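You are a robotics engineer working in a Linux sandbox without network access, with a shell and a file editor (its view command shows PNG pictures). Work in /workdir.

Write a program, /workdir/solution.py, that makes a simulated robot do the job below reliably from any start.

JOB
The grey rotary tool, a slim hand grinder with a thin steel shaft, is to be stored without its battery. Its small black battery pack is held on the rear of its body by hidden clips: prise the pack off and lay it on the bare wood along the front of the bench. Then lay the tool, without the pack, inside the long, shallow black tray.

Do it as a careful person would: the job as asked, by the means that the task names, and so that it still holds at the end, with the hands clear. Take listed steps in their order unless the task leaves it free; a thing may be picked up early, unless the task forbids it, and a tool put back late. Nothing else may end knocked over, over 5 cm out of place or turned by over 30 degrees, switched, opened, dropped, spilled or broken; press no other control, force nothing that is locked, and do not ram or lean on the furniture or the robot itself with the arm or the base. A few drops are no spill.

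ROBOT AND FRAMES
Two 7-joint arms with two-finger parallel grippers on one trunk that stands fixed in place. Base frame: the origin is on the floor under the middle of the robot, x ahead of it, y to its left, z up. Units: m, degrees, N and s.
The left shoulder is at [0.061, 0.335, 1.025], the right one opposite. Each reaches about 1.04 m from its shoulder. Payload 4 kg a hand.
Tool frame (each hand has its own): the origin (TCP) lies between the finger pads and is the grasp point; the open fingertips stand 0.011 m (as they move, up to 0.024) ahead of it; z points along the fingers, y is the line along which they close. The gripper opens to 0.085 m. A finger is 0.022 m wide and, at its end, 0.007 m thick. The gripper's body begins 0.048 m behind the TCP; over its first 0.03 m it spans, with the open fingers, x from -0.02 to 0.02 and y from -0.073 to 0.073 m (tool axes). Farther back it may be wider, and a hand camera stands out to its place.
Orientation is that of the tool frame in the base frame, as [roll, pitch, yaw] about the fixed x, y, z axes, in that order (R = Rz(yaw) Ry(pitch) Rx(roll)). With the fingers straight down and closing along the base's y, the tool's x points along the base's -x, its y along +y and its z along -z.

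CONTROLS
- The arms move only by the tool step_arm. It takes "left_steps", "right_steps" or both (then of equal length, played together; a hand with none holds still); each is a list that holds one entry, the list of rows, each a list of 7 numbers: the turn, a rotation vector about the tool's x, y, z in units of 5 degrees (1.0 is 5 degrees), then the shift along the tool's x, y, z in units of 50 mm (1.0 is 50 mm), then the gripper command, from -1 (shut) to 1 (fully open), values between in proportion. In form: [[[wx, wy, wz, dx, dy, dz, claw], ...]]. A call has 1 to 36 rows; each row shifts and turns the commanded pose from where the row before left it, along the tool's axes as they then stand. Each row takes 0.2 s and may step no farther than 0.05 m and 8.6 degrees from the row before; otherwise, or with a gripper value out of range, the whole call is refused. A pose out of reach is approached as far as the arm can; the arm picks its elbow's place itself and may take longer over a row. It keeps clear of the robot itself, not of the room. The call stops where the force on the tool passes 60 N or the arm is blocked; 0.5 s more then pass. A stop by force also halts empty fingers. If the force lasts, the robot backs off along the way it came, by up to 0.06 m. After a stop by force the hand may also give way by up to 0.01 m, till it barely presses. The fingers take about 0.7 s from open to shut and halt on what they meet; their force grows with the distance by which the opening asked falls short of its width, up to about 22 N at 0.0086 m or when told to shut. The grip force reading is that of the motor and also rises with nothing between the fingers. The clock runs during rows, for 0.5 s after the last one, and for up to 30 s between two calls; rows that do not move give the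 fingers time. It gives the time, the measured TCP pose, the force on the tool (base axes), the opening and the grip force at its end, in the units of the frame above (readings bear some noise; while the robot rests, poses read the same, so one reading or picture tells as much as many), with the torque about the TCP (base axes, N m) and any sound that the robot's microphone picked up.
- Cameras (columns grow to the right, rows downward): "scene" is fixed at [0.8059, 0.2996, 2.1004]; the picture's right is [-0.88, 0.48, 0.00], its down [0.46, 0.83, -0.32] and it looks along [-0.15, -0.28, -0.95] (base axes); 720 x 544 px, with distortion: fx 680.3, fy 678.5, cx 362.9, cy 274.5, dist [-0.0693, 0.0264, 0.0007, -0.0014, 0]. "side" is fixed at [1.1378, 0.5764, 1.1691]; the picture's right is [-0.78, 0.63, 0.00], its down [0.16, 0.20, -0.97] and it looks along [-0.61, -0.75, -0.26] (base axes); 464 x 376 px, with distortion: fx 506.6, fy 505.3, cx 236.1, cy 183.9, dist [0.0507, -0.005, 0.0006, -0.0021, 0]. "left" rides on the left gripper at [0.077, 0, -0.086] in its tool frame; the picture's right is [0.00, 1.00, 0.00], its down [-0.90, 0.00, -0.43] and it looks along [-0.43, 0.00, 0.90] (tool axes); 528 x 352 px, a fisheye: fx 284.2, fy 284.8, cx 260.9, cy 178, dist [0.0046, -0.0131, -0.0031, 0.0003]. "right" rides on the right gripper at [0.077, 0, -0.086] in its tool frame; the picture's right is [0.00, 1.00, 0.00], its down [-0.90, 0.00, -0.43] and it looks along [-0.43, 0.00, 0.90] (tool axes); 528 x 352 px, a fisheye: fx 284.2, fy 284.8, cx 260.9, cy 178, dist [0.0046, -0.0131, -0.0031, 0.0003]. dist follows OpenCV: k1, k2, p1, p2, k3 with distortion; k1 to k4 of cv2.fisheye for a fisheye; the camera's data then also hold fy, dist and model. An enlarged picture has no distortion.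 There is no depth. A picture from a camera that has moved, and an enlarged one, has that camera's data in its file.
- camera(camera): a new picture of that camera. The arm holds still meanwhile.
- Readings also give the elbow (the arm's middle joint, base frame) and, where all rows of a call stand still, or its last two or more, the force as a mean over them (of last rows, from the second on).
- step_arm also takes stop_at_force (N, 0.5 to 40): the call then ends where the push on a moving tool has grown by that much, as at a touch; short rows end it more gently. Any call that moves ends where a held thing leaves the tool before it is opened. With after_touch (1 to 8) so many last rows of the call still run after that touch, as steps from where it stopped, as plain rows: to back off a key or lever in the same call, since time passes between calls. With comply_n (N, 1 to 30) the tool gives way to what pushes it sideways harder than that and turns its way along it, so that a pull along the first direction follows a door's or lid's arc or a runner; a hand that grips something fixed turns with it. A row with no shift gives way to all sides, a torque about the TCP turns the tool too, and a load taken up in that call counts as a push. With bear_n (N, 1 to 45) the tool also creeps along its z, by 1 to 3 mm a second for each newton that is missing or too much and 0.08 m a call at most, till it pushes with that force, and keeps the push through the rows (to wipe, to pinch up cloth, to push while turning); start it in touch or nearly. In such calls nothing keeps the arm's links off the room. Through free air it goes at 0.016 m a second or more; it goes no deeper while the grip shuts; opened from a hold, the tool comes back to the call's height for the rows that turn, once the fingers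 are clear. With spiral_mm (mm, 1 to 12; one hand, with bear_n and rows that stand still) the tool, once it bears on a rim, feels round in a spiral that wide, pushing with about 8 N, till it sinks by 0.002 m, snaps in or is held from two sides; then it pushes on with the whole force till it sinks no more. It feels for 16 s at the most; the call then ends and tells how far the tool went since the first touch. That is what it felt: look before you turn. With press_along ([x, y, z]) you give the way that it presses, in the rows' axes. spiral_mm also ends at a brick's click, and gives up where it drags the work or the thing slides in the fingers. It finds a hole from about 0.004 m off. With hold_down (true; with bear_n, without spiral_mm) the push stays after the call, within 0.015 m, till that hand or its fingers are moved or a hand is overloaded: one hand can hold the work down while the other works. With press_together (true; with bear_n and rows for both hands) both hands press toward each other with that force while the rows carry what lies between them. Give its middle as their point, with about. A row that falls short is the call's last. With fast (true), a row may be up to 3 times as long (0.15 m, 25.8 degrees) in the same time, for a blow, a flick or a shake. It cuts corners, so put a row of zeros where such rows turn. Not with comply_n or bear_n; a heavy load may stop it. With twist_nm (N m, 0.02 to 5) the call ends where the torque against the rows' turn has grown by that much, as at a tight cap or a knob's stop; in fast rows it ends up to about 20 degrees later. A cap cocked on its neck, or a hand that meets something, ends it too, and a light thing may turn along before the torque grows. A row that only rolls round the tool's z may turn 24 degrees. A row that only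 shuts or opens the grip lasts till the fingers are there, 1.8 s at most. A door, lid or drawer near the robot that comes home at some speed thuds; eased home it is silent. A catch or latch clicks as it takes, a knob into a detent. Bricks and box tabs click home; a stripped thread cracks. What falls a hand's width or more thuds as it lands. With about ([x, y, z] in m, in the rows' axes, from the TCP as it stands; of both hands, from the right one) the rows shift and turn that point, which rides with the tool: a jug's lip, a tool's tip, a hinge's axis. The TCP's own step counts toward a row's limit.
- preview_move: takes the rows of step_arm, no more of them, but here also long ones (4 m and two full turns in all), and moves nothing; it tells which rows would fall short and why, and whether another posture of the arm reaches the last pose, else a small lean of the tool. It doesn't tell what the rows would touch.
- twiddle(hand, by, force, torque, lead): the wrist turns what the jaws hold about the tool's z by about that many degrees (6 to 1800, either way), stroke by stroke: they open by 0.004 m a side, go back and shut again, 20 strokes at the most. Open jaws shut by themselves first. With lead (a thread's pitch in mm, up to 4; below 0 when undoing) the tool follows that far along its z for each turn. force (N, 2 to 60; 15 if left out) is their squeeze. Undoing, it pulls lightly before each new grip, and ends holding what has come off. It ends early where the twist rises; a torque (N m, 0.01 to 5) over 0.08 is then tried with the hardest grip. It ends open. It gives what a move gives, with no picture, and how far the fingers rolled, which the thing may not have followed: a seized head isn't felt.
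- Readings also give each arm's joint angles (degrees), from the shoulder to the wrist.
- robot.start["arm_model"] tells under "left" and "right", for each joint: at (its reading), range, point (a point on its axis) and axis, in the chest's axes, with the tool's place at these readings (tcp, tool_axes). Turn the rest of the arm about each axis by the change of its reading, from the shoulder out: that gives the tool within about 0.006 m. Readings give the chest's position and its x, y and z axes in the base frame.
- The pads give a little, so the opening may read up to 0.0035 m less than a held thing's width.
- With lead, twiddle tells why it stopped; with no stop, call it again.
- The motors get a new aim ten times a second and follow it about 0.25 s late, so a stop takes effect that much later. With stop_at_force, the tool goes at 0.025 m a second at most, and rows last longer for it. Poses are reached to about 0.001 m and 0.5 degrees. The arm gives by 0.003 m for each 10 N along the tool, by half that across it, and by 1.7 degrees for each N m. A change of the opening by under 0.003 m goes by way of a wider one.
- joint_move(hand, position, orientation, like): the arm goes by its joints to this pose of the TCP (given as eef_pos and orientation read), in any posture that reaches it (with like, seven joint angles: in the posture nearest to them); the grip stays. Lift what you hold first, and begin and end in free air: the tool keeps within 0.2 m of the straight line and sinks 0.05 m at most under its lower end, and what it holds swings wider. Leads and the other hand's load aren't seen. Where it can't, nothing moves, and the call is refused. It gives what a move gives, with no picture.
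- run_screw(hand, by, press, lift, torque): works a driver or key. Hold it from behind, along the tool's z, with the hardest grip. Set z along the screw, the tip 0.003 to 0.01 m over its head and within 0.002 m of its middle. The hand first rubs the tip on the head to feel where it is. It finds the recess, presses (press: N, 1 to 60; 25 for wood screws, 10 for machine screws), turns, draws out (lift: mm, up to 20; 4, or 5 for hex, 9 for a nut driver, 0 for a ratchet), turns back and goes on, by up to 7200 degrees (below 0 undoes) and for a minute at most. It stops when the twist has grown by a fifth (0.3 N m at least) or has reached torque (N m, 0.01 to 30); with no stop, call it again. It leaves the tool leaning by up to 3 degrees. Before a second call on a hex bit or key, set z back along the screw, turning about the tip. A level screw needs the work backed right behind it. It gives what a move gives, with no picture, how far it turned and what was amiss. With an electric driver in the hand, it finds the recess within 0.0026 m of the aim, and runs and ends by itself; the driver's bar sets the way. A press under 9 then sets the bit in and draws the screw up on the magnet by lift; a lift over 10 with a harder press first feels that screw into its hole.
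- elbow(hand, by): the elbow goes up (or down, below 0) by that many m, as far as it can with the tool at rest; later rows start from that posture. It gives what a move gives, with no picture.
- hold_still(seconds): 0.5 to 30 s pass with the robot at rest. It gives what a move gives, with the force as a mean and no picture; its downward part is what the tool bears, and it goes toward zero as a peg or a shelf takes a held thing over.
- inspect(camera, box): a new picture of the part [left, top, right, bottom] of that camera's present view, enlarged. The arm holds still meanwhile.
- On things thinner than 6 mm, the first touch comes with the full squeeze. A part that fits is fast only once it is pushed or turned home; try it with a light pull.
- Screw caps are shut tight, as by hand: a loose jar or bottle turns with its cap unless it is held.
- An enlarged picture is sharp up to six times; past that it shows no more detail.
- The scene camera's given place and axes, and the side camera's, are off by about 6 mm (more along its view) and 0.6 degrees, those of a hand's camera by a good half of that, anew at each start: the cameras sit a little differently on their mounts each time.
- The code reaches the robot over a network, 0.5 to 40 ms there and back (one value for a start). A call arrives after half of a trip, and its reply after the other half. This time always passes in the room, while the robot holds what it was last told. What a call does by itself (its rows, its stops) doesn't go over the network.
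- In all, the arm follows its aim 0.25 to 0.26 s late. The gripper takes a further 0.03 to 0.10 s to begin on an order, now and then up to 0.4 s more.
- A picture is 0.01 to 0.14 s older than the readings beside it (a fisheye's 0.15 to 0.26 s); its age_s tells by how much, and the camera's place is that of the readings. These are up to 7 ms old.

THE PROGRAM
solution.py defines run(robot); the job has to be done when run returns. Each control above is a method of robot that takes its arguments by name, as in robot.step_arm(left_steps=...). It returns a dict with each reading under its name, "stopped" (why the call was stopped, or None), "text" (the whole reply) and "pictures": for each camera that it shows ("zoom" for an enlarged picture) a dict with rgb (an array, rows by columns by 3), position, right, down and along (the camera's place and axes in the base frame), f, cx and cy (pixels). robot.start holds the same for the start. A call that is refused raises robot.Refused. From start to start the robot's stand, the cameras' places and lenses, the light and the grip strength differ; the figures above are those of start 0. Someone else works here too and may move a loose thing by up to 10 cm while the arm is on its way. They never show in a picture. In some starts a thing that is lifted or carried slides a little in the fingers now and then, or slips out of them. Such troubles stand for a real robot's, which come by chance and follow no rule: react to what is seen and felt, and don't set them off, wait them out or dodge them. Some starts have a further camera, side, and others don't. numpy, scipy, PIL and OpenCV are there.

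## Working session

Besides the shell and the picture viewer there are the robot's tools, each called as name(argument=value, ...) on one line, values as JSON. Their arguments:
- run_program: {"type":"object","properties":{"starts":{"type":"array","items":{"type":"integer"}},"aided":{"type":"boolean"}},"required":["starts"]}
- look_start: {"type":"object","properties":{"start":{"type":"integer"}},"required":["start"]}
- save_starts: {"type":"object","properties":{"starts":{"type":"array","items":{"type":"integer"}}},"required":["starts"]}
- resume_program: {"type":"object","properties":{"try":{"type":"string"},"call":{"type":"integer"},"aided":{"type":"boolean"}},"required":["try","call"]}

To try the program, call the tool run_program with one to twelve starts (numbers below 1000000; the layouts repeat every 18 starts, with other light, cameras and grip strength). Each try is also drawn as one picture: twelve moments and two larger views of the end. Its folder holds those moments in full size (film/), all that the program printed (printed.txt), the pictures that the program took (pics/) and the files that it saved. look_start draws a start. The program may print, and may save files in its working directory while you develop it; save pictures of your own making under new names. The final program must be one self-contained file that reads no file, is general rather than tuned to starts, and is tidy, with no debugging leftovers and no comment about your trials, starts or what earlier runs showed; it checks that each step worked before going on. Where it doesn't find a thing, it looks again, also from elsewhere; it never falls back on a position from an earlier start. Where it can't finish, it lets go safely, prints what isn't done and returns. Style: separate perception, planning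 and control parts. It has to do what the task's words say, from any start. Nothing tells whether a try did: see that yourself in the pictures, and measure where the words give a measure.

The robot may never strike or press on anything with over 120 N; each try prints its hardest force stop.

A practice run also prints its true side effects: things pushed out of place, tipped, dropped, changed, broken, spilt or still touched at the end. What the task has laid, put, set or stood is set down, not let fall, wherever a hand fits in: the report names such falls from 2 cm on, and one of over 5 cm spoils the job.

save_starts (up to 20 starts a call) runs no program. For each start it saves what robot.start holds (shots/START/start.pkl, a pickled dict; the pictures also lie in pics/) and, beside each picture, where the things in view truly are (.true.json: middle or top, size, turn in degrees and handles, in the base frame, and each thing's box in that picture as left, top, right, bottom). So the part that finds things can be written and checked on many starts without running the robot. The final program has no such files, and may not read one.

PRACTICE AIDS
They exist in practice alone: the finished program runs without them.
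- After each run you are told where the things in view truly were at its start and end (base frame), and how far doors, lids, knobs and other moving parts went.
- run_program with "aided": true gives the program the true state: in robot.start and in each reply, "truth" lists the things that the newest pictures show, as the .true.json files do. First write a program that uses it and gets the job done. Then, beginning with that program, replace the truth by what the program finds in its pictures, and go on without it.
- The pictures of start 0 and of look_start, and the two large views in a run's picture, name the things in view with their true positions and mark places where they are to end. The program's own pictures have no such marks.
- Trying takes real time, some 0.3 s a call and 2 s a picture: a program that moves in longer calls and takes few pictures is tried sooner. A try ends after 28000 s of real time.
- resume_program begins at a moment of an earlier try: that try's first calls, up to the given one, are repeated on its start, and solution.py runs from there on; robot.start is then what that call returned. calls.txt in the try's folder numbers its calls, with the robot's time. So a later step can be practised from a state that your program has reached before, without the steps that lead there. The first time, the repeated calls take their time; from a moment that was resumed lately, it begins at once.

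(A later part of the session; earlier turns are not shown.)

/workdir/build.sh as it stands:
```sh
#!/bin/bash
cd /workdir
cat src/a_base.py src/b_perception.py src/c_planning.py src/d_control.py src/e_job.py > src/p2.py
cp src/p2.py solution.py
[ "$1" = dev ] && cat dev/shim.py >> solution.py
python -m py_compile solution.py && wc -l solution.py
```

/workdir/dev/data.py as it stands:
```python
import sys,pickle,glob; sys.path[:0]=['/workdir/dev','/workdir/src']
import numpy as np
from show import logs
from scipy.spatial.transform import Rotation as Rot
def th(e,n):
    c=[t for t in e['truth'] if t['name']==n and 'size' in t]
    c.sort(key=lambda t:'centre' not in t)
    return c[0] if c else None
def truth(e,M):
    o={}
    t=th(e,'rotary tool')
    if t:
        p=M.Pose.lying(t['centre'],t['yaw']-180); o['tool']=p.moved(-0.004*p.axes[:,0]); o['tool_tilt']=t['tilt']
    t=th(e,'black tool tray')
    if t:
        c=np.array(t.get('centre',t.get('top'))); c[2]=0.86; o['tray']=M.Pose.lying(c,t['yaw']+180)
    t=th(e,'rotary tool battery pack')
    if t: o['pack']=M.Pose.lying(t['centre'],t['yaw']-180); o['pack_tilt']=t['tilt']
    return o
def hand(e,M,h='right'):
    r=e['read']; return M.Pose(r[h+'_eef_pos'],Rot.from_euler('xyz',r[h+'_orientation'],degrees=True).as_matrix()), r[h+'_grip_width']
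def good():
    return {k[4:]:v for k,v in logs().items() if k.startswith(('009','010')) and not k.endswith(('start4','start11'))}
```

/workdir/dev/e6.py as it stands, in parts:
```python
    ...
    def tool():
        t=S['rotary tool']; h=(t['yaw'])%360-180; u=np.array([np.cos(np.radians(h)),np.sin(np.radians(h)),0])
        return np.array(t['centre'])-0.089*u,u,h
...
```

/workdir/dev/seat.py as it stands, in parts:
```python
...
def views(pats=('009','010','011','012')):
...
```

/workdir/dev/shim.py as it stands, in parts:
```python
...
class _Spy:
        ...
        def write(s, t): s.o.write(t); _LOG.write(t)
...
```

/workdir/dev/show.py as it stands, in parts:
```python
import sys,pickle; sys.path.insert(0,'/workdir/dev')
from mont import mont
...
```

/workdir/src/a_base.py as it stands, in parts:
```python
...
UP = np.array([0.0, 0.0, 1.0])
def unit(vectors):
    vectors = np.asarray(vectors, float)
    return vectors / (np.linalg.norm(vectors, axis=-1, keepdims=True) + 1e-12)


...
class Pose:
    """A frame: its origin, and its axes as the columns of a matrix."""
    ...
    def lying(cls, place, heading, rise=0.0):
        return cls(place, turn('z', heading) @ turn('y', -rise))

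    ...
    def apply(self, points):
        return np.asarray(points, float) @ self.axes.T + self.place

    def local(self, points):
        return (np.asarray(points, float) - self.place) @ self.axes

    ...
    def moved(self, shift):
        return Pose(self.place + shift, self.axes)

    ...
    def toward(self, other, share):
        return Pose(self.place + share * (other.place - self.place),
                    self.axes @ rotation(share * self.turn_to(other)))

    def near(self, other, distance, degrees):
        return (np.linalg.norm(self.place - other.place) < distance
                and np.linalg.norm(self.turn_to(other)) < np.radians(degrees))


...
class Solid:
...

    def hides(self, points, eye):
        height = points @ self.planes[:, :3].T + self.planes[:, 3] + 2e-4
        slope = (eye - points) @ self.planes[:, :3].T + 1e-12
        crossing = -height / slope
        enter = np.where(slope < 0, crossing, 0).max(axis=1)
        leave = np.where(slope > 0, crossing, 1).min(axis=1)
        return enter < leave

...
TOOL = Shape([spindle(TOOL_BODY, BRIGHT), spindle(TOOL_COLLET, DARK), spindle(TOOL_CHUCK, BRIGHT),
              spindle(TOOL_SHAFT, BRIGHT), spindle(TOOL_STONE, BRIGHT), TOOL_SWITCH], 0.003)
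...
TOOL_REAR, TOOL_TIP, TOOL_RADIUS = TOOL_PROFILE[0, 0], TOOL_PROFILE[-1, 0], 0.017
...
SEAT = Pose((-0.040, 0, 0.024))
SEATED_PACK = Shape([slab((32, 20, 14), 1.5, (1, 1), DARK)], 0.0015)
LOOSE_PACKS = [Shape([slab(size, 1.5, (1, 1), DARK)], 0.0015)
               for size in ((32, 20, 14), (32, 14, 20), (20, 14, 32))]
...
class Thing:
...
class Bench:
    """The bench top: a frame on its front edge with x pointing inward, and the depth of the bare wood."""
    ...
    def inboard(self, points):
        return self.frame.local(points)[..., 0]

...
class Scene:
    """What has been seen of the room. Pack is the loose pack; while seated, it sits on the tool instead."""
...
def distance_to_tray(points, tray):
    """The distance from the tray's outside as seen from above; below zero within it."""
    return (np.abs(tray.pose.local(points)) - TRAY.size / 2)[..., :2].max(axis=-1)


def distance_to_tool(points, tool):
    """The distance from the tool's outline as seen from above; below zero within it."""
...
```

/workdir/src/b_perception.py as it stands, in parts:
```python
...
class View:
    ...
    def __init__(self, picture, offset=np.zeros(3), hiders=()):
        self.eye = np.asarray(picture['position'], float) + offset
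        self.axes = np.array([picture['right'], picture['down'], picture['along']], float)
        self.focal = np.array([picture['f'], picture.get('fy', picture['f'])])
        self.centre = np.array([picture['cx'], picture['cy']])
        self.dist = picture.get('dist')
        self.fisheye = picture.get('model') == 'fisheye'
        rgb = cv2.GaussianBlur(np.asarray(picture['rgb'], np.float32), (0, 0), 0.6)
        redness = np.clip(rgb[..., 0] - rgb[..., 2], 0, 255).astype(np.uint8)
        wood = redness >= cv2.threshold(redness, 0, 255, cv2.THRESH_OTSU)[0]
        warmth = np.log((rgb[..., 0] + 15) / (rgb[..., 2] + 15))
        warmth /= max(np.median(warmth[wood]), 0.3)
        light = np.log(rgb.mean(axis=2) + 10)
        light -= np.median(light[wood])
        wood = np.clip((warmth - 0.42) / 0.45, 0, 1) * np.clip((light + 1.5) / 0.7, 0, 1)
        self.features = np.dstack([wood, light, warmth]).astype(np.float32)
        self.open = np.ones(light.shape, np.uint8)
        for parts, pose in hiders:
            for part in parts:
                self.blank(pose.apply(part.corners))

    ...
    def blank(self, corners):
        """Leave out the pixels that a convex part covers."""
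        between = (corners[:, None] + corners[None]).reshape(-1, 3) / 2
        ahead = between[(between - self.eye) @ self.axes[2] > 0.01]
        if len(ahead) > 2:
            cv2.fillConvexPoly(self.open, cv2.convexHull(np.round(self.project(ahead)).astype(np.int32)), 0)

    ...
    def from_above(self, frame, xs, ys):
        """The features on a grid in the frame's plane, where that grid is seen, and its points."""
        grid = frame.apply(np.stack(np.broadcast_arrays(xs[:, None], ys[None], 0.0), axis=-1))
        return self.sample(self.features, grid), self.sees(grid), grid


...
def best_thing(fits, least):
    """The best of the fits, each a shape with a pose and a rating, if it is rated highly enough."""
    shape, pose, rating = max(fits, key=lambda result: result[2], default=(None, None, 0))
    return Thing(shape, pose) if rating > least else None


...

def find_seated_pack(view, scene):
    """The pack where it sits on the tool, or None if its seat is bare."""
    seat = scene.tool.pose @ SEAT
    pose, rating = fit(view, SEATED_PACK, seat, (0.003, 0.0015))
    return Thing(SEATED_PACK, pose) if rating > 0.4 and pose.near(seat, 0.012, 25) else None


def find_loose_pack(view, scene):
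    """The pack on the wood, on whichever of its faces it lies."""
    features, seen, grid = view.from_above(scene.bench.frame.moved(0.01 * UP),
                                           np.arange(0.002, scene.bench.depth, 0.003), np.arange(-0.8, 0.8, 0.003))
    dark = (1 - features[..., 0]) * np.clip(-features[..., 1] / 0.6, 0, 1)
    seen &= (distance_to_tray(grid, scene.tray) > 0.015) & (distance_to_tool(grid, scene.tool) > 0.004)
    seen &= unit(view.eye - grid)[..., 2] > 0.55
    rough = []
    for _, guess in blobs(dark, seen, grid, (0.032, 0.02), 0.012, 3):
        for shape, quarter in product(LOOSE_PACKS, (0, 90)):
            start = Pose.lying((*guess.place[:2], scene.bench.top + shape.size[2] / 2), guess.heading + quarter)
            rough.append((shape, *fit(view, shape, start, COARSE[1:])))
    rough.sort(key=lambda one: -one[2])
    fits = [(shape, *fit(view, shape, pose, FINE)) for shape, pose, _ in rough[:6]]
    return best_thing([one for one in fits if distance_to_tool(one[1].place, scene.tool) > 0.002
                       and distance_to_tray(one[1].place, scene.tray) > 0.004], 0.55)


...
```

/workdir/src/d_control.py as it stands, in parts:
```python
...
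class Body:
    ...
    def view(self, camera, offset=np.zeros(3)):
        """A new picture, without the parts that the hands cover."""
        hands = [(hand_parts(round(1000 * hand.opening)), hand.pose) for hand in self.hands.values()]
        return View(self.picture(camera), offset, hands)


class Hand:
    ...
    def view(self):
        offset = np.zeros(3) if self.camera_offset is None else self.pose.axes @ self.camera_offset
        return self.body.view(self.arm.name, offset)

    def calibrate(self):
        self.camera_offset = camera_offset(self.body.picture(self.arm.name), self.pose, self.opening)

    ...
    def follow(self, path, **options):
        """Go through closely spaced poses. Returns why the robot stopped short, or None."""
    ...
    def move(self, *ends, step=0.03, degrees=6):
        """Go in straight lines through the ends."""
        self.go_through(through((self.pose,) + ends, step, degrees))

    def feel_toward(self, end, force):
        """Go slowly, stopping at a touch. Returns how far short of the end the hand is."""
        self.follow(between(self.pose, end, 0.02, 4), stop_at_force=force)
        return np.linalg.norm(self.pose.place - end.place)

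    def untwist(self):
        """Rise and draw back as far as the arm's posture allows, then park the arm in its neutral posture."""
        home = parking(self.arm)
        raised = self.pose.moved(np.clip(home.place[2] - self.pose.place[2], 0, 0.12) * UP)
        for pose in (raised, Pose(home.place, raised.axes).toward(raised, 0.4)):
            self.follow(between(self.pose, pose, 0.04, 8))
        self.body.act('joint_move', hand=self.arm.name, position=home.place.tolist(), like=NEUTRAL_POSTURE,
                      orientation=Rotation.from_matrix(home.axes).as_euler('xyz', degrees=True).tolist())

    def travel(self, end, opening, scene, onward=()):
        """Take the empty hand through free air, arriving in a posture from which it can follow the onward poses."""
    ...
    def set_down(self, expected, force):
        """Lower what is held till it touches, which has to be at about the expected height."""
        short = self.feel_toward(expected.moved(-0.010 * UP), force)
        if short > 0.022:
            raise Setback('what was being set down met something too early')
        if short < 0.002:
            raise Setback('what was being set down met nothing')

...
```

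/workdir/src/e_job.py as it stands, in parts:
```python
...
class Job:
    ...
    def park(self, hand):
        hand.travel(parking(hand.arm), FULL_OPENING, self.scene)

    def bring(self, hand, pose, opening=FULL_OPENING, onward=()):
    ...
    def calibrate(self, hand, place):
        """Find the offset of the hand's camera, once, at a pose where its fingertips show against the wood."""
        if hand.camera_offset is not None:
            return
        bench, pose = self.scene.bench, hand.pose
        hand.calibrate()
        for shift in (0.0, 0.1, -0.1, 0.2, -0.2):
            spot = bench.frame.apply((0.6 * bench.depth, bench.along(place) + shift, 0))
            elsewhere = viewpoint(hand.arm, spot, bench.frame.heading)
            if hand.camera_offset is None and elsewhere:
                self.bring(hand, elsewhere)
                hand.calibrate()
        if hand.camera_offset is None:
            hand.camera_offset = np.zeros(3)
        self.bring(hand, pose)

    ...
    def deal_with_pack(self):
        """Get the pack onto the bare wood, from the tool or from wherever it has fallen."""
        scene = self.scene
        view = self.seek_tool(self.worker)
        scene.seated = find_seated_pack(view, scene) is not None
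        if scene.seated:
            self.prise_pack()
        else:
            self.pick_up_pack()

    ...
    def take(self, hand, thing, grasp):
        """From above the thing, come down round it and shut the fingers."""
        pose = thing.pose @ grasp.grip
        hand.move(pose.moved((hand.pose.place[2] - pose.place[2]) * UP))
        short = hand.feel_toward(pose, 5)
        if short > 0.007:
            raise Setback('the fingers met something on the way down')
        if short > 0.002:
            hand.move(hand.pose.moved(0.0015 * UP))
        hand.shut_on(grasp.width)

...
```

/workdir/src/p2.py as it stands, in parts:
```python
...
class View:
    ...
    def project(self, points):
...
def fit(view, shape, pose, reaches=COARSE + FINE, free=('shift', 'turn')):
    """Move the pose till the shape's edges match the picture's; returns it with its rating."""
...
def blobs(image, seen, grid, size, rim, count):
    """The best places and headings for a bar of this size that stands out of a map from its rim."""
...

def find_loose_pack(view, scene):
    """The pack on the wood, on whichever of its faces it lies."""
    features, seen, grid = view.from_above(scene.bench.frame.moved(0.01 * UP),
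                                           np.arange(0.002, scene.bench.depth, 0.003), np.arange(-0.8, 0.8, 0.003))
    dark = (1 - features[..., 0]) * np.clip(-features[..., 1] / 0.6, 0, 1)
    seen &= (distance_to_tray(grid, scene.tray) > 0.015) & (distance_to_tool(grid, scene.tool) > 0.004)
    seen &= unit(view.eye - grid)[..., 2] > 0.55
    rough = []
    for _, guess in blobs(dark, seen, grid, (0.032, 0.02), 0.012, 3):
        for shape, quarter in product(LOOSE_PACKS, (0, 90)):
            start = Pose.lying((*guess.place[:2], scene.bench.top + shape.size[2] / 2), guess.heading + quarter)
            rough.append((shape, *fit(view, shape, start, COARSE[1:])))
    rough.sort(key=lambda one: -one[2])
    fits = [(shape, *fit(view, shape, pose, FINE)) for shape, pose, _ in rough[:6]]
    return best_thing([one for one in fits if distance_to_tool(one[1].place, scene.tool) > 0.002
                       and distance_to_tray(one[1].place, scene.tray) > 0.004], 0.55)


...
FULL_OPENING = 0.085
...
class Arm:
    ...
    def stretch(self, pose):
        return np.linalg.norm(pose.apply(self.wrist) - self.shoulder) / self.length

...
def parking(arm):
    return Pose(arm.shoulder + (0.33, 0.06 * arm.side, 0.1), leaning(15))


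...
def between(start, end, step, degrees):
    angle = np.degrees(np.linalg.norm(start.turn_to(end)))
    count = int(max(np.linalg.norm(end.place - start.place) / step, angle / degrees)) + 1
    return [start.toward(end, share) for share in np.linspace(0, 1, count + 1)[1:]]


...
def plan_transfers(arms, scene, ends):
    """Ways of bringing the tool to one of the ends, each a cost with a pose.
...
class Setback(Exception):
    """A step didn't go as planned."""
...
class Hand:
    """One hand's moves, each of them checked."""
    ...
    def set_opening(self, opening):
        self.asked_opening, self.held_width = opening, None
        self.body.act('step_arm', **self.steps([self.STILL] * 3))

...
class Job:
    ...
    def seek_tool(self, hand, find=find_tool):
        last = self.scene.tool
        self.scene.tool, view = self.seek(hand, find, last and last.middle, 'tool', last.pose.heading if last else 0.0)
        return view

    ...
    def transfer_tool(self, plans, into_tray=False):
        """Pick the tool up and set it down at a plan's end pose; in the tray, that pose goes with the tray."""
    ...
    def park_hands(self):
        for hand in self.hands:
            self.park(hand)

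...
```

View /workdir/start0/pics/000_scene.png

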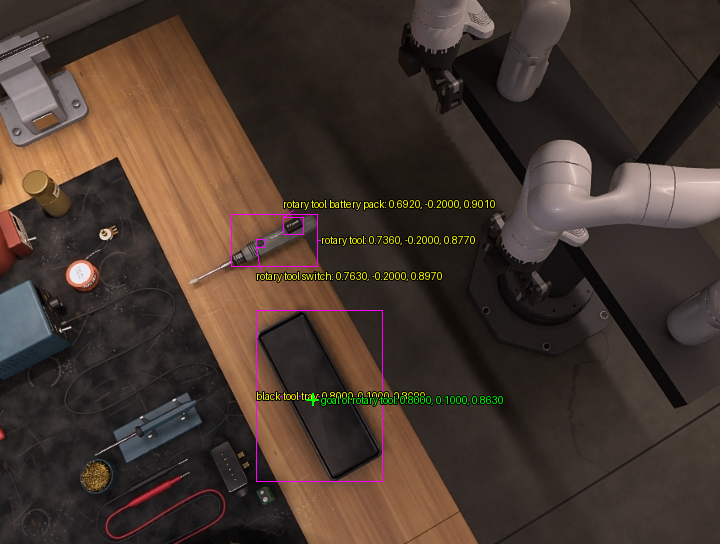

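```bash
cd /workdir; python - <<'EOF'
def edit(p, *pairs):
    s=open(p).read()
    for a,b in pairs:
        assert s.count(a)==1,(p,a,s.count(a)); s=s.replace(a,b)
    open(p,'w').write(s)
open('/workdir/dev/ed.py','w').write('''def edit(p, *pairs):
    p='/workdir/src/'+p if '/' not in p else p
    s=open(p).read()
    for a,b in pairs:
        assert s.count(a)==1,(p,a,s.count(a)); s=s.replace(a,b)
    open(p,'w').write(s)
def swap(p, first, nxt, new):
    p='/workdir/src/'+p
    s=open(p).read(); a=s.index(first); b=s.index(nxt,a) if nxt else len(s)
    open(p,'w').write(s[:a]+new+s[b:])
''')
import sys; sys.path.insert(0,'/workdir/dev'); from ed import *
edit('a_base.py',('''    def hides(self, points, eye):''','''    def distance(self, point):
        return (self.planes[:, :3] @ point + self.planes[:, 3]).max()

    def hides(self, points, eye):'''))
edit('b_perception.py',('''                self.blank(pose.apply(part.corners))''','''                if part.distance(pose.local(self.eye)) > 0.012:
                    self.blank(pose.apply(part.corners))'''),
('''def find_seated_pack(view, scene):
    """The pack where it sits on the tool, or None if its seat is bare."""
''','''def is_seated(view, tool):
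    """Whether the pack sits on the tool: its seat is then much darker than the back of the tool on either side."""
    def light(height, xs):
        return view.from_above(tool.pose.moved(height * UP), np.array(xs), np.linspace(-0.005, 0.005, 5))[0][..., 1]

    seat = light(SEAT.place[2], SEAT.place[0] + np.linspace(-0.018, 0.018, 25))
    back = light(TOOL_RADIUS, [*np.linspace(-0.076, -0.066, 6), *np.linspace(-0.012, 0.018, 12)])
    return np.percentile(seat, 10) < np.percentile(back, 25) - 0.4


def find_seated_pack(view, scene):
'''),
('''    return best_thing([one for one in fits if distance_to_tool(one[1].place, scene.tool) > 0.002
                       and distance_to_tray(one[1].place, scene.tray) > 0.004], 0.55)''','''    return best_thing([(shape, pose, rating) for shape, pose, rating in fits
                       if distance_to_tool(pose.place, scene.tool) > 0.002
                       and distance_to_tray(pose.place, scene.tray) > 0.004
                       and scene.bench.inboard(pose.place) < scene.bench.depth - 0.01], 0.62)'''))
edit('d_control.py',('''        """Go slowly, stopping at a touch. Returns how far short of the end the hand is."""
        self.follow(between(self.pose, end, 0.02, 4), stop_at_force=force)
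        return np.linalg.norm(self.pose.place - end.place)
''','''        """Go slowly, stopping at a touch. Returns how far short of the end it was stopped, or 0 if it got there."""
        stopped = self.follow(between(self.pose, end, 0.02, 4), stop_at_force=force)
        return np.linalg.norm(self.pose.place - end.place) if stopped else 0.0
'''),('''        if short < 0.002:
''','''        if not short:
'''),('''        raised = self.pose.moved(np.clip(home.place[2] - self.pose.place[2], 0, 0.12) * UP)
        for pose in (raised, Pose(home.place, raised.axes).toward(raised, 0.4)):
            self.follow(between(self.pose, pose, 0.04, 8))
''','''        raised = self.pose.moved(np.clip(home.place[2] - self.pose.place[2], 0, 0.15) * UP)
        drawn = raised.moved(np.clip(self.arm.stretch(raised) - 0.8, 0, 0.1) * unit(self.arm.shoulder - raised.place))
        for pose in (raised, drawn):
            self.follow(between(self.pose, pose, 0.04, 8))
'''))
edit('e_job.py',('''        hand.travel(parking(hand.arm), FULL_OPENING, self.scene)
''','''        if not hand.pose.near(parking(hand.arm), 0.02, 5):
            hand.travel(parking(hand.arm), FULL_OPENING, self.scene)
'''),('scene.seated = find_seated_pack(view, scene) is not None','scene.seated = is_seated(view, scene.tool)'),
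('''        if short > 0.002:
            hand.move(hand.pose.moved(0.0015 * UP))
''','''        if short:
            hand.move(hand.pose.moved(0.0015 * UP))
        elif not hand.pose.near(pose, 0.002, 1):
            hand.move(pose)
'''),('''        bench, pose = self.scene.bench, hand.pose
        hand.calibrate()
        for shift in (0.0, 0.1, -0.1, 0.2, -0.2):''','''        bench, pose = self.scene.bench, hand.pose
        hand.calibrate()
        for shift in (0.0, 0.1, -0.1, 0.2, -0.2):'''))
EOF
./build.sh dev
```

```text
1521 solution.py
```

run_program(starts=[2,3,5,6,7,8], aided=true)

```text
start 2: the program ran to its end; ended at 436 s after 323 calls; force stops 0; side effects: none; picture: runs/014_start2/film.png
truly, at the start (base frame, m): rotary tool middle [0.686, -0.15, 0.877], turned 180.0 degrees; bench front strip top [0.755, 0.45, 0.86], turned -90.0 degrees; black tool tray top [0.75, 0.15, 0.863], turned -90.0 degrees; rotary tool battery pack middle [0.642, -0.15, 0.901], turned 180.0 degrees; rotary tool switch middle [0.713, -0.15, 0.897], slid to 0.0 (shut 0.0, open 0.012); rotary tool spindle middle [0.815, -0.15, 0.877], turned to 0.0 degrees (shut 0.0, open 360.0)
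truly, at the end (base frame, m): rotary tool middle [0.751, 0.194, 0.881], turned 89.0 degrees; bench front strip top [0.755, 0.45, 0.86], turned -90.0 degrees; black tool tray top [0.75, 0.15, 0.863], turned -90.0 degrees; rotary tool battery pack middle [0.729, -0.369, 0.867], turned 155.0 degrees
truly, parts that move: rotary tool switch slides from 0 (shut) to 12 (open) mm: 0 at the start, 0 to 0 on the way, 0 at the end; rotary tool spindle turns from 0 (shut) to 360 (open) degrees: 0 at the start, 0 to 0 on the way, -0 at the end; top tool chest drawer slides from 0 (shut) to 375 (open) mm: 0 at the start, 0 to 0 on the way, 0 at the end; spare pot's shaft turns from 0 (shut) to 300 (open) degrees: 0 at the start, 0 to 0 on the way, 0 at the end; soldering station switch turns from -20 (shut) to 20 (open) degrees: -20 at the start, -20 to -20 on the way, -20 at the end; heat dial turns from 0 (shut) to 180 (open) degrees: 0 at the start, 0 to 0 on the way, 0 at the end; second tool chest drawer slides from 0 (shut) to 375 (open) mm: 0 at the start, 0 to 0 on the way, 0 at the end; third tool chest drawer slides from 0 (shut) to 375 (open) mm: 0 at the start, 0 to 0 on the way, 0 at the end
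Setback: the pack is nowhere to be seen.
Setback: the pack is nowhere to be seen.
Setback: the pack is nowhere to be seen.
Setback: the pack is nowhere to be seen.
Setback: the pack is nowhere to be seen.
Setback: the pack is nowhere to be seen.
Setback: the pack is nowhere to be seen.
Setback: the pack is nowhere to be seen.
Not done: laying the pack on the bare wood.
time 436.1

start 3: the program ran to its end; ended at 111 s after 69 calls; force stops 0; side effects: none; picture: runs/014_start3/film.png
truly, at the start (base frame, m): rotary tool middle [0.736, -0.2, 0.877], turned 180.0 degrees; bench front strip top [0.805, 0.4, 0.86], turned -90.0 degrees; black tool tray top [0.8, 0.1, 0.863], turned -90.0 degrees; rotary tool battery pack middle [0.692, -0.2, 0.901], turned 180.0 degrees; rotary tool switch middle [0.763, -0.2, 0.897], slid to 0.0 (shut 0.0, open 0.012); black tool tray middle [0.8, 0.1, 0.869], turned -90.0 degrees
truly, at the end (base frame, m): rotary tool middle [0.802, 0.146, 0.881], turned 90.0 degrees; bench front strip top [0.805, 0.4, 0.86], turned -90.0 degrees; black tool tray top [0.8, 0.1, 0.863], turned -90.0 degrees
truly, parts that move: rotary tool switch slides from 0 (shut) to 12 (open) mm: 0 at the start, 0 to 0 on the way, 0 at the end; rotary tool spindle turns from 0 (shut) to 360 (open) degrees: 0 at the start, 0 to 0 on the way, -0 at the end; top tool chest drawer slides from 0 (shut) to 375 (open) mm: 0 at the start, 0 to 0 on the way, 0 at the end; spare pot's shaft turns from 0 (shut) to 300 (open) degrees: 0 at the start, 0 to 0 on the way, 0 at the end; soldering station switch turns from -20 (shut) to 20 (open) degrees: -20 at the start, -20 to -20 on the way, -20 at the end; heat dial turns from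 0 (shut) to 180 (open) degrees: 0 at the start, 0 to 0 on the way, 0 at the end; second tool chest drawer slides from 0 (shut) to 375 (open) mm: 0 at the start, 0 to 0 on the way, 0 at the end; third tool chest drawer slides from 0 (shut) to 375 (open) mm: 0 at the start, 0 to 0 on the way, 0 at the end
Done: the pack lies on the wood and the tool in the tray.
time 110.8

start 5: the program ran to its end; ended at 110 s after 66 calls; force stops 0; side effects: none; picture: runs/014_start5/film.png
truly, at the start (base frame, m): rotary tool middle [0.686, -0.15, 0.877], turned 180.0 degrees; bench front strip top [0.755, 0.45, 0.86], turned -90.0 degrees; black tool tray top [0.75, 0.15, 0.863], turned -90.0 degrees; rotary tool battery pack middle [0.642, -0.15, 0.901], turned 180.0 degrees; rotary tool switch middle [0.713, -0.15, 0.897], slid to 0.0 (shut 0.0, open 0.012); black tool tray middle [0.75, 0.15, 0.869], turned -90.0 degrees; rotary tool spindle middle [0.815, -0.15, 0.877], turned to 0.0 degrees (shut 0.0, open 360.0)
truly, at the end (base frame, m): rotary tool middle [0.752, 0.19, 0.881], turned 90.0 degrees; bench front strip top [0.755, 0.45, 0.86], turned -90.0 degrees; black tool tray top [0.75, 0.15, 0.863], turned -90.0 degrees; rotary tool battery pack middle [0.733, -0.367, 0.867], turned 156.0 degrees
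truly, parts that move: rotary tool switch slides from 0 (shut) to 12 (open) mm: 0 at the start, 0 to 0 on the way, 0 at the end; rotary tool spindle turns from 0 (shut) to 360 (open) degrees: 0 at the start, 0 to 0 on the way, -0 at the end; spare pot's shaft turns from 0 (shut) to 300 (open) degrees: 0 at the start, 0 to 0 on the way, 0 at the end; soldering station switch turns from -20 (shut) to 20 (open) degrees: -20 at the start, -20 to -20 on the way, -20 at the end; top tool chest drawer slides from 0 (shut) to 375 (open) mm: 0 at the start, 0 to 0 on the way, 0 at the end; heat dial turns from 0 (shut) to 180 (open) degrees: 0 at the start, 0 to 0 on the way, 0 at the end; second tool chest drawer slides from 0 (shut) to 375 (open) mm: 0 at the start, 0 to 0 on the way, 0 at the end; third tool chest drawer slides from 0 (shut) to 375 (open) mm: 0 at the start, 0 to 0 on the way, 0 at the end
Done: the pack lies on the wood and the tool in the tray.
time 109.8

start 6: the program ran to its end; ended at 107 s after 64 calls; force stops 0; side effects: none; picture: runs/014_start6/film.png
truly, at the start (base frame, m): rotary tool middle [0.736, -0.2, 0.877], turned 180.0 degrees; bench front strip top [0.805, 0.4, 0.86], turned -90.0 degrees; black tool tray top [0.8, 0.1, 0.863], turned -90.0 degrees; rotary tool battery pack middle [0.692, -0.2, 0.901], turned 180.0 degrees; black tool tray middle [0.8, 0.1, 0.869], turned -90.0 degrees; rotary tool switch middle [0.763, -0.2, 0.897], slid to 0.0 (shut 0.0, open 0.012)
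truly, at the end (base frame, m): rotary tool middle [0.802, 0.148, 0.881], turned 90.0 degrees; bench front strip top [0.805, 0.4, 0.86], turned -90.0 degrees; black tool tray top [0.8, 0.1, 0.863], turned -90.0 degrees
truly, parts that move: rotary tool switch slides from 0 (shut) to 12 (open) mm: 0 at the start, 0 to 0 on the way, 0 at the end; rotary tool spindle turns from 0 (shut) to 360 (open) degrees: 0 at the start, 0 to 0 on the way, 0 at the end; top tool chest drawer slides from 0 (shut) to 375 (open) mm: 0 at the start, 0 to 0 on the way, 0 at the end; heat dial turns from 0 (shut) to 180 (open) degrees: 0 at the start, 0 to 0 on the way, 0 at the end; spare pot's shaft turns from 0 (shut) to 300 (open) degrees: 0 at the start, 0 to 0 on the way, 0 at the end; soldering station switch turns from -20 (shut) to 20 (open) degrees: -20 at the start, -20 to -20 on the way, -20 at the end; second tool chest drawer slides from 0 (shut) to 375 (open) mm: 0 at the start, 0 to 0 on the way, 0 at the end; third tool chest drawer slides from 0 (shut) to 375 (open) mm: 0 at the start, 0 to 0 on the way, 0 at the end
Done: the pack lies on the wood and the tool in the tray.
time 107.0

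start 7: the program ran to its end; ended at 121 s after 74 calls; force stops 0; side effects: none; picture: runs/014_start7/film.png
truly, at the start (base frame, m): rotary tool middle [0.736, -0.15, 0.877], turned 180.0 degrees; bench front strip top [0.805, 0.45, 0.86], turned -90.0 degrees; black tool tray top [0.8, 0.15, 0.863], turned -90.0 degrees; rotary tool battery pack middle [0.692, -0.15, 0.901], turned 180.0 degrees
truly, at the end (base frame, m): rotary tool middle [0.8, 0.197, 0.881], turned 90.0 degrees; bench front strip top [0.805, 0.45, 0.86], turned -90.0 degrees; black tool tray top [0.8, 0.15, 0.863], turned -90.0 degrees
truly, parts that move: rotary tool switch slides from 0 (shut) to 12 (open) mm: 0 at the start, 0 to 0 on the way, 0 at the end; rotary tool spindle turns from 0 (shut) to 360 (open) degrees: 0 at the start, 0 to 0 on the way, -0 at the end; spare pot's shaft turns from 0 (shut) to 300 (open) degrees: 0 at the start, 0 to 0 on the way, 0 at the end; top tool chest drawer slides from 0 (shut) to 375 (open) mm: 0 at the start, 0 to 0 on the way, 0 at the end; soldering station switch turns from -20 (shut) to 20 (open) degrees: -20 at the start, -20 to -20 on the way, -20 at the end; heat dial turns from 0 (shut) to 180 (open) degrees: 0 at the start, 0 to 0 on the way, 0 at the end; second tool chest drawer slides from 0 (shut) to 375 (open) mm: 0 at the start, 0 to 0 on the way, 0 at the end; third tool chest drawer slides from 0 (shut) to 375 (open) mm: 0 at the start, 0 to 0 on the way, 0 at the end
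Done: the pack lies on the wood and the tool in the tray.
time 120.5

start 8: the program ran to its end; ended at 107 s after 65 calls; force stops 0; side effects: none; picture: runs/014_start8/film.png
truly, at the start (base frame, m): rotary tool middle [0.686, -0.15, 0.877], turned 180.0 degrees; bench front strip top [0.755, 0.45, 0.86], turned -90.0 degrees; black tool tray top [0.75, 0.15, 0.863], turned -90.0 degrees; rotary tool battery pack middle [0.642, -0.15, 0.901], turned 180.0 degrees; rotary tool switch middle [0.713, -0.15, 0.897], slid to 0.0 (shut 0.0, open 0.012); black tool tray middle [0.75, 0.15, 0.869], turned -90.0 degrees
truly, at the end (base frame, m): rotary tool middle [0.751, 0.197, 0.881], turned 90.0 degrees; bench front strip top [0.755, 0.45, 0.86], turned -90.0 degrees; black tool tray top [0.75, 0.15, 0.863], turned -90.0 degrees; rotary tool battery pack middle [0.729, -0.369, 0.867], turned 155.0 degrees
truly, parts that move: rotary tool switch slides from 0 (shut) to 12 (open) mm: 0 at the start, 0 to 0 on the way, 0 at the end; rotary tool spindle turns from 0 (shut) to 360 (open) degrees: 0 at the start, 0 to 0 on the way, -0 at the end; top tool chest drawer slides from 0 (shut) to 375 (open) mm: 0 at the start, 0 to 0 on the way, 0 at the end; heat dial turns from 0 (shut) to 180 (open) degrees: 0 at the start, 0 to 0 on the way, 0 at the end; spare pot's shaft turns from 0 (shut) to 300 (open) degrees: 0 at the start, 0 to 0 on the way, 0 at the end; soldering station switch turns from -20 (shut) to 20 (open) degrees: -20 at the start, -20 to -20 on the way, -20 at the end; second tool chest drawer slides from 0 (shut) to 375 (open) mm: 0 at the start, 0 to 0 on the way, 0 at the end; third tool chest drawer slides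 from 0 (shut) to 375 (open) mm: 0 at the start, 0 to 0 on the way, 0 at the end
Done: the pack lies on the wood and the tool in the tray.
time 106.8
```

```bash
cd /workdir; grep -n -A1 -E "pic (8|9|10|11|12) " runs/014_start2/log.txt | cut -c1-200; python - <<'EOF'
import sys; sys.path[:0]=['/workdir/dev','/workdir/src']
from seat import *
ims=[]
for k,i,e,v,t,hp,w in views(('014_start2',)):
    if i in (8,9):
        sc=M.Scene(M.Bench(M.Pose((0.63,0,0.86)),0.255),M.Thing(M.TRAY,t['tray'].moved(0.009*M.UP) if 'tray' in t else M.Pose.lying((0.75,0.15,0.869),90)),M.Thing(M.TOOL,t['tool']),seated=False)
        print(i,M.fit(v,M.LOOSE_PACKS[0],t['pack'],(0.004,0.002,0.001))[1], M.find_loose_pack(v,sc))
        f=v.features
        ims.append(np.hstack([e['pic']['rgb'],np.dstack([f[...,0]*255,np.clip(-f[...,1]/0.6,0,1)*255,255-255*v.open]).astype(np.uint8)]))
        p=v.project(t['pack'].place[None])[0].astype(int); print(f[p[1]-12:p[1]+13:3,p[0]-9].round(2).T)
cv2.imwrite('/workdir/pics/s2_pack.png',np.vstack(ims)[...,::-1])
EOF
```

```text
47:  pic 8 right lay_pack/view/view tool [0.725, -0.208, 0.877] 155/0 pack [0.729, -0.369, 0.867] 155/0 tray [0.75, 0.15, 0.869] -90/0
48-     find_loose_pack [ 0.7302 -0.3689  0.8666] h 155.1 rise 0.0 rate 0.76 ERR [ 1.2  0.1 -0.4] 0.1 size [32. 20. 14.] 1.4s
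--
56:  pic 9 left look_at/calibrate/calibrate tool [0.725, -0.208, 0.877] 155/0 pack [0.729, -0.369, 0.867] 155/0 tray [0.75, 0.15, 0.869] -90/0
57-     camera_offset [ 0.000159   -0.00178694 -0.00345718] 0.1s
58:  pic 10 left look_at/view/view tool [0.725, -0.208, 0.877] 155/0 pack [0.729, -0.369, 0.867] 155/0 tray [0.75, 0.15, 0.869] -90/0
59-     find_tool [ 0.7206 -0.206   0.8766] h -24.9 rise 0.0 rate 0.60 ERR [-0.8  0.3 -0.4] 0.1 1.5s
--
61:  pic 11 left look_at/view/view tool [0.725, -0.208, 0.877] 155/0 pack [0.729, -0.369, 0.867] 155/0 tray [0.75, 0.15, 0.869] -90/0
62-     find_tray [0.7499 0.1494 0.8686] h 89.7 rise 0.0 rate 0.77 ERR [-0.1 -0.6 -0.4] -0.3 0.6s
--
65:  pic 12 left track_tool/view/view tool [0.725, -0.208, 0.877] 155/0 pack [0.729, -0.369, 0.867] 155/0 tray [0.75, 0.15, 0.869] -90/0
66-     find_tool [ 0.7217 -0.2061  0.8766] h -24.9 rise 0.0 rate 0.61 ERR [ 0.3  0.3 -0.4] 0.1 1.8s
8 0.749555708591748 Thing(shape=<p2.Shape object at 0x7f926b370e10>, pose=<p2.Pose object at 0x7f926a9d6450>)
[[ 0.    0.    0.    0.    0.    0.    0.    0.    0.  ]
 [-0.77 -0.75 -0.74 -0.73 -0.71 -0.67 -0.67 -0.62 -0.63]
 [ 0.34  0.34  0.34  0.35  0.34  0.35  0.34  0.32  0.34]]
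9 0.776453526963522 Thing(shape=<p2.Shape object at 0x7f926b370e10>, pose=<p2.Pose object at 0x7f926a9d7290>)
[[ 1.    0.29  0.38  0.63  0.86  1.    1.    1.    1.  ]
 [-0.69 -1.3  -1.23 -1.06 -0.9  -0.75 -0.63 -0.52 -0.4 ]
 [ 1.19  1.33  1.29  1.26  1.2   1.14  1.09  1.07  1.04]]
```

View /workdir/pics/s2_pack.png

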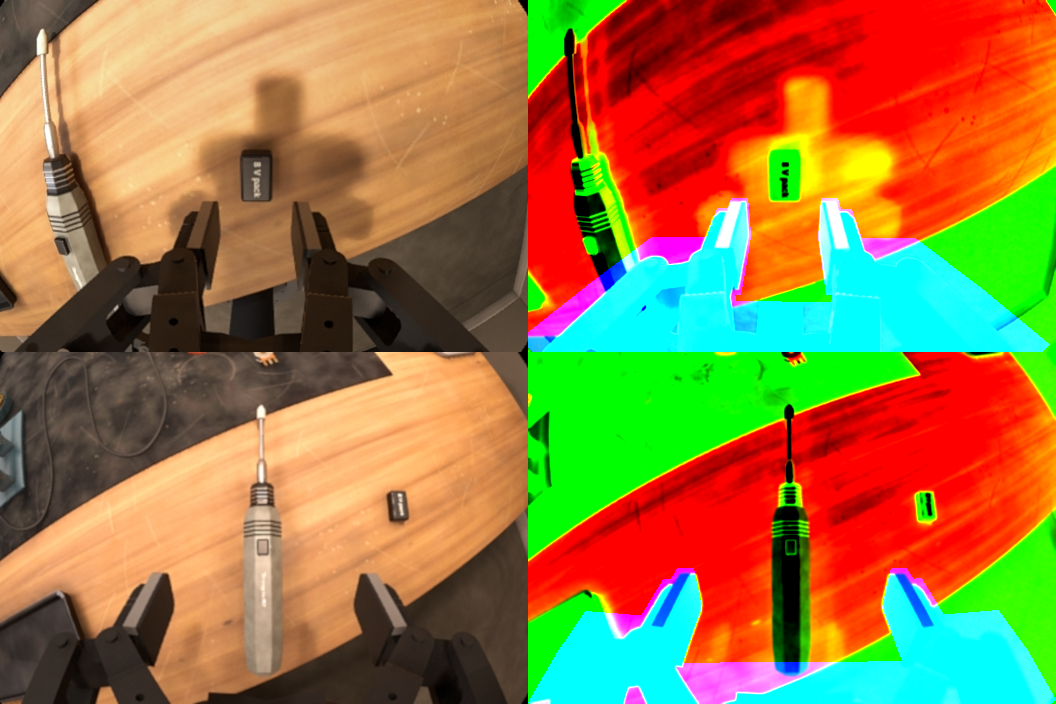

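```bash
cd /workdir; sed -n 84,118p runs/014_start2/log.txt | cut -c1-170; cp runs/014_start2/log.txt /tmp/l.txt; python - <<'EOF'
import sys; sys.path[:0]=['/workdir/dev','/workdir/src']
from seat import *
ims=[]
for k,i,e,v,t,hp,w in views(('014_start2',)):
    if i in (17,18):
        f=v.features
        ims.append(np.hstack([e['pic']['rgb'],np.dstack([f[...,0]*255,np.clip(-f[...,1]/0.6,0,1)*255,255-255*v.open]).astype(np.uint8)]))
        print(i,M.fit(v,M.LOOSE_PACKS[0],M.Pose.lying((0.729,-0.369,0.867),155),(0.004,0.002,0.001))[1])
cv2.imwrite('/workdir/pics/s2_pack.png',np.vstack(ims)[...,::-1])
EOF
```

```text
     tool_margin 0.010122019911763536 0.0s
 121.0 park_hands/park/travel l [0.3919, 0.3928, 1.1237] F [-0.6, -0.2, 0.2] w 0.0852 j [-68, -10, -43, 100, -13, 73, 26] 
  pic 16 scene check_from_afar/overhead/view tool [0.751, 0.194, 0.881] 89/0 pack [0.729, -0.369, 0.867] 155/0 tray [0.75, 0.15, 0.869] -90/0
     find_tray [0.7461 0.1674 0.8686] h 90.2 rise 0.0 rate 0.72 ERR [-3.9 17.4 -0.4] 0.2 0.7s
     find_tool [0.7469 0.2153 0.8796] h -90.3 rise 0.0 rate 0.81 ERR [-4.1 17.3 -1.4] 0.7 1.5s
     find_loose_pack None 1.5s
     tool_margin 0.010322513370859043 0.0s
 127.3 look_at/bring/travel r [0.6997, -0.3681, 1.0159] F [-0.6, -0.3, -0.4] w 0.0851 j [-7, 30, -4, 78, 1, 47, 4] 
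  pic 17 right look_at/view/view tool [0.751, 0.194, 0.881] 89/0 pack [0.729, -0.369, 0.867] 155/0 tray [0.75, 0.15, 0.869] -90/0
     find_loose_pack None 1.5s
 131.5 places_to_search/park/travel r [0.3876, -0.396, 1.1246] F [0.6, 0.5, 0.4] w 0.0851 j [-17, -8, -2, 101, -5, 72, 17] 
  pic 18 scene places_to_search/overhead/view tool [0.751, 0.194, 0.881] 89/0 pack [0.729, -0.369, 0.867] 155/0 tray [0.75, 0.15, 0.869] -90/0
     find_loose_pack [0.7098 0.3079 0.8696] h 28.9 rise 0.0 rate 0.63 ERR [-19.2 676.9   2.6] -36.1 size [32. 14. 20.] 1.6s
 137.9 look_at/bring/travel r [0.6709, 0.2654, 1.0094] F [0.3, 0.0, 1.1] w 0.0851 j [40, 60, -23, 27, 23, 60, -6] 
  pic 19 right look_at/view/view tool [0.751, 0.194, 0.881] 89/0 pack [0.729, -0.369, 0.867] 155/0 tray [0.75, 0.15, 0.869] -90/0
     find_loose_pack None 1.0s
 142.5 look_at/bring/travel r [0.7237, -0.2509, 1.0097] F [-0.2, -0.6, 0.8] w 0.0851 j [1, 35, -13, 72, 15, 50, -17] 
  pic 20 right look_at/view/view tool [0.751, 0.194, 0.881] 89/0 pack [0.729, -0.369, 0.867] 155/0 tray [0.75, 0.15, 0.869] -90/0
     find_loose_pack [ 0.7277 -0.3633  0.8696] h 155.6 rise 0.0 rate 0.87 ERR [-1.3  5.7  2.6] 0.6 size [32. 14. 20.] 1.4s
 145.4 look_at/bring/travel r [0.6924, -0.3608, 1.0197] F [0.3, 0.4, 0.4] w 0.0851 j [-15, 30, -18, 79, 11, 47, -5] 
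  pic 21 right look_at/view/view tool [0.751, 0.194, 0.881] 89/0 pack [0.729, -0.369, 0.867] 155/0 tray [0.75, 0.15, 0.869] -90/0
     find_loose_pack None 0.9s
 148.1 look_at/bring/travel r [0.7293, -0.5008, 1.0101] F [0.1, -0.6, 0.8] w 0.0851 j [-28, 39, -20, 65, 8, 53, 12] 
  pic 22 right look_at/view/view tool [0.751, 0.194, 0.881] 89/0 pack [0.729, -0.369, 0.867] 155/0 tray [0.75, 0.15, 0.869] -90/0
     find_loose_pack [ 0.7305 -0.3685  0.8666] h 155.5 rise 0.0 rate 0.82 ERR [ 1.5  0.5 -0.4] 0.5 size [32. 20. 14.] 1.5s
 151.1 look_at/bring/travel r [0.6966, -0.3666, 1.0142] F [0.1, 0.2, -0.5] w 0.0851 j [-15, 31, -18, 78, 12, 47, -4] 
  pic 23 right look_at/view/view tool [0.751, 0.194, 0.881] 89/0 pack [0.729, -0.369, 0.867] 155/0 tray [0.75, 0.15, 0.869] -90/0
     find_loose_pack None 1.5s
 155.6 look_at/bring/travel r [0.7233, -0.0001, 1.0091] F [0.3, 0.8, -0.5] w 0.0851 j [29, 48, -8, 46, 21, 66, -38] 
  pic 24 right look_at/view/view tool [0.751, 0.194, 0.881] 89/0 pack [0.729, -0.369, 0.867] 155/0 tray [0.75, 0.15, 0.869] -90/0
     find_loose_pack None 1.3s
 159.1 look_at/bring/travel r [0.7122, 0.215, 1.0012] F [0.3, -1.3, 0.1] w 0.0851 j [35, 59, -21, 31, 22, 57, -6] 
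  pic 25 right look_at/view/view tool [0.751, 0.194, 0.881] 89/0 pack [0.729, -0.369, 0.867] 155/0 tray [0.75, 0.15, 0.869] -90/0
     find_loose_pack None 1.6s
 162.7 look_at/bring/travel r [0.6752, 0.4068, 0.9529] F [0.5, -0.6, -0.3] w 0.0851 j [48, 66, -5, 45, 27, 4, -23] 
17 0.754736912334515
```

View /workdir/pics/s2_pack.png

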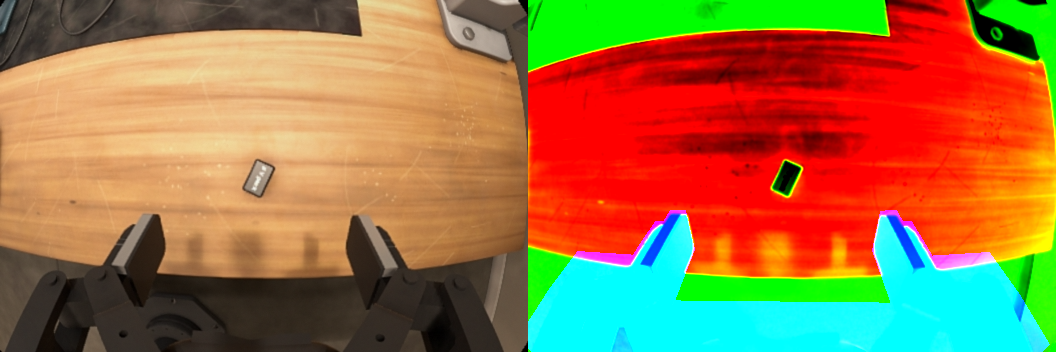

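```bash
cd /workdir; python - <<'EOF'
import sys; sys.path.insert(0,'/workdir/dev'); from ed import *
edit('b_perception.py',('''    dark = (1 - features[..., 0]) * np.clip(-features[..., 1] / 0.6, 0, 1)
''',''),('blobs(dark, seen, grid, (0.032, 0.02), 0.012, 3)','blobs(1 - features[..., 0], seen, grid, (0.032, 0.02), 0.012, 3)'))
swap('b_perception.py','def is_seated','def find_loose_pack','''def find_seated_pack(view, scene):
    """The pack on the tool, known by its outline and by being darker than the tool's back. None if the seat is bare."""
    def light(height, xs):
        frame = scene.tool.pose.moved(height * UP)
        return view.from_above(frame, np.array(xs), np.linspace(-0.005, 0.005, 5))[0][..., 1]

    seat = scene.tool.pose @ SEAT
    pose, rating = fit(view, SEATED_PACK, seat, (0.003, 0.0015))
    on_seat = light(SEAT.place[2], SEAT.place[0] + np.linspace(-0.018, 0.018, 25))
    beside = light(TOOL_RADIUS, [*np.linspace(-0.076, -0.066, 6), *np.linspace(-0.012, 0.018, 12)])
    darkness = np.percentile(beside, 25) - np.percentile(on_seat, 10)
    if darkness + 2 * rating < 1.3:
        return None
    return Thing(SEATED_PACK, pose if rating > 0.4 and pose.near(seat, 0.012, 25) else seat)


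''')
edit('e_job.py',('scene.seated = is_seated(view, scene.tool)','scene.seated = find_seated_pack(view, scene) is not None'))
EOF
cat >> dev/shim.py <<'EOF'

EOF
cat > dev/faults.py <<'EOF'


# ---- development only: injected faults
import zlib as _zl
_run2 = run
def run(robot):
    rng = np.random.default_rng(_zl.crc32(repr(robot.start['left_joint angles']).encode() + robot.start['pictures']['scene']['rgb'][::40, ::40].tobytes()) + SEED)
    left = dict(FAULTS)
    go = Hand.go_through
    def go_through(self, path):
        who = [f.name for f in _tb.extract_stack()]
        kind = 'droppack' if 'lay_pack' in who else 'droptool' if 'store_tool' in who else None
        if self.held_width and left.get(kind) and (len(path) > 5):
            left[kind] -= 1
            share = rng.uniform(*SHARE[kind]); n = max(1, int(share * len(path)))
            go(self, path[:n]); w = self.held_width; self.held_width = None
            print('FAULT', kind, round(share, 2))
            self.set_opening(w + 0.012); self.follow(between(self.pose, self.pose.moved(0.045 * UP), 0.02, 5)); self.set_opening(0.0)
            raise Setback('injected slip')
        return go(self, path)
    Hand.go_through = go_through
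    def shove(job):
        sc = job.scene
        for _ in range(200):
            a, r = rng.uniform(0, 2 * np.pi), rng.uniform(0.04, 0.1)
            end = Pose.lying(sc.tool.pose.place + (r * np.cos(a), r * np.sin(a), 0), sc.tool.pose.heading + rng.uniform(-30, 30))
            axis = end.apply(np.linspace(TOOL_REAR, TOOL_TIP, 20)[:, None] * (1, 0, 0))
            if sc.bench.inboard(end.place) < 0.03 or distance_to_tray(axis, sc.tray).min() < 0.02 or sc.bench.inboard(axis).max() > sc.bench.depth + 0.07: continue
            if sc.pack and distance_to_tool(sc.pack.pose.place, Thing(TOOL, end)) < 0.03: continue
            plans = plan_transfers(job.arms, sc, [(0, end)])
            if plans: break
        print('FAULT shove', end.place.round(3), round(end.heading))
        job.transfer_tool(plans); job.park_hands()
    for name, kind in (('deal_with_pack', 'shove1'), ('store_tool', 'shove2')):
        def mk(f, kind):
            def step(job):
                if left.get(kind):
                    left[kind] -= 1; keep = dict(left); left.clear(); job.seek_tool(job.worker); old = job.scene.tool
                    try: shove(job)
                    finally: left.update(keep)
                    job.scene.tool = old
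                return f(job)
            return step
        setattr(Job, name, mk(getattr(Job, name), kind))
    _run2(robot)
EOF
cat > build.sh <<'EOF'
#!/bin/bash
cd /workdir
cat src/a_base.py src/b_perception.py src/c_planning.py src/d_control.py src/e_job.py > src/p2.py
cp src/p2.py solution.py
[ "$1" = dev ] && cat dev/shim.py >> solution.py
if [ -n "$2" ]; then cat dev/faults.py >> solution.py; echo "SEED = 0; SHARE = dict(droppack=(0.05, 0.6), droptool=(0.2, 1.0))" >> solution.py; echo "$2" >> solution.py; fi
python -m py_compile solution.py && wc -l solution.py
EOF
./build.sh dev "FAULTS = dict(droppack=1, droptool=1)"
```

```text
1568 solution.py
```

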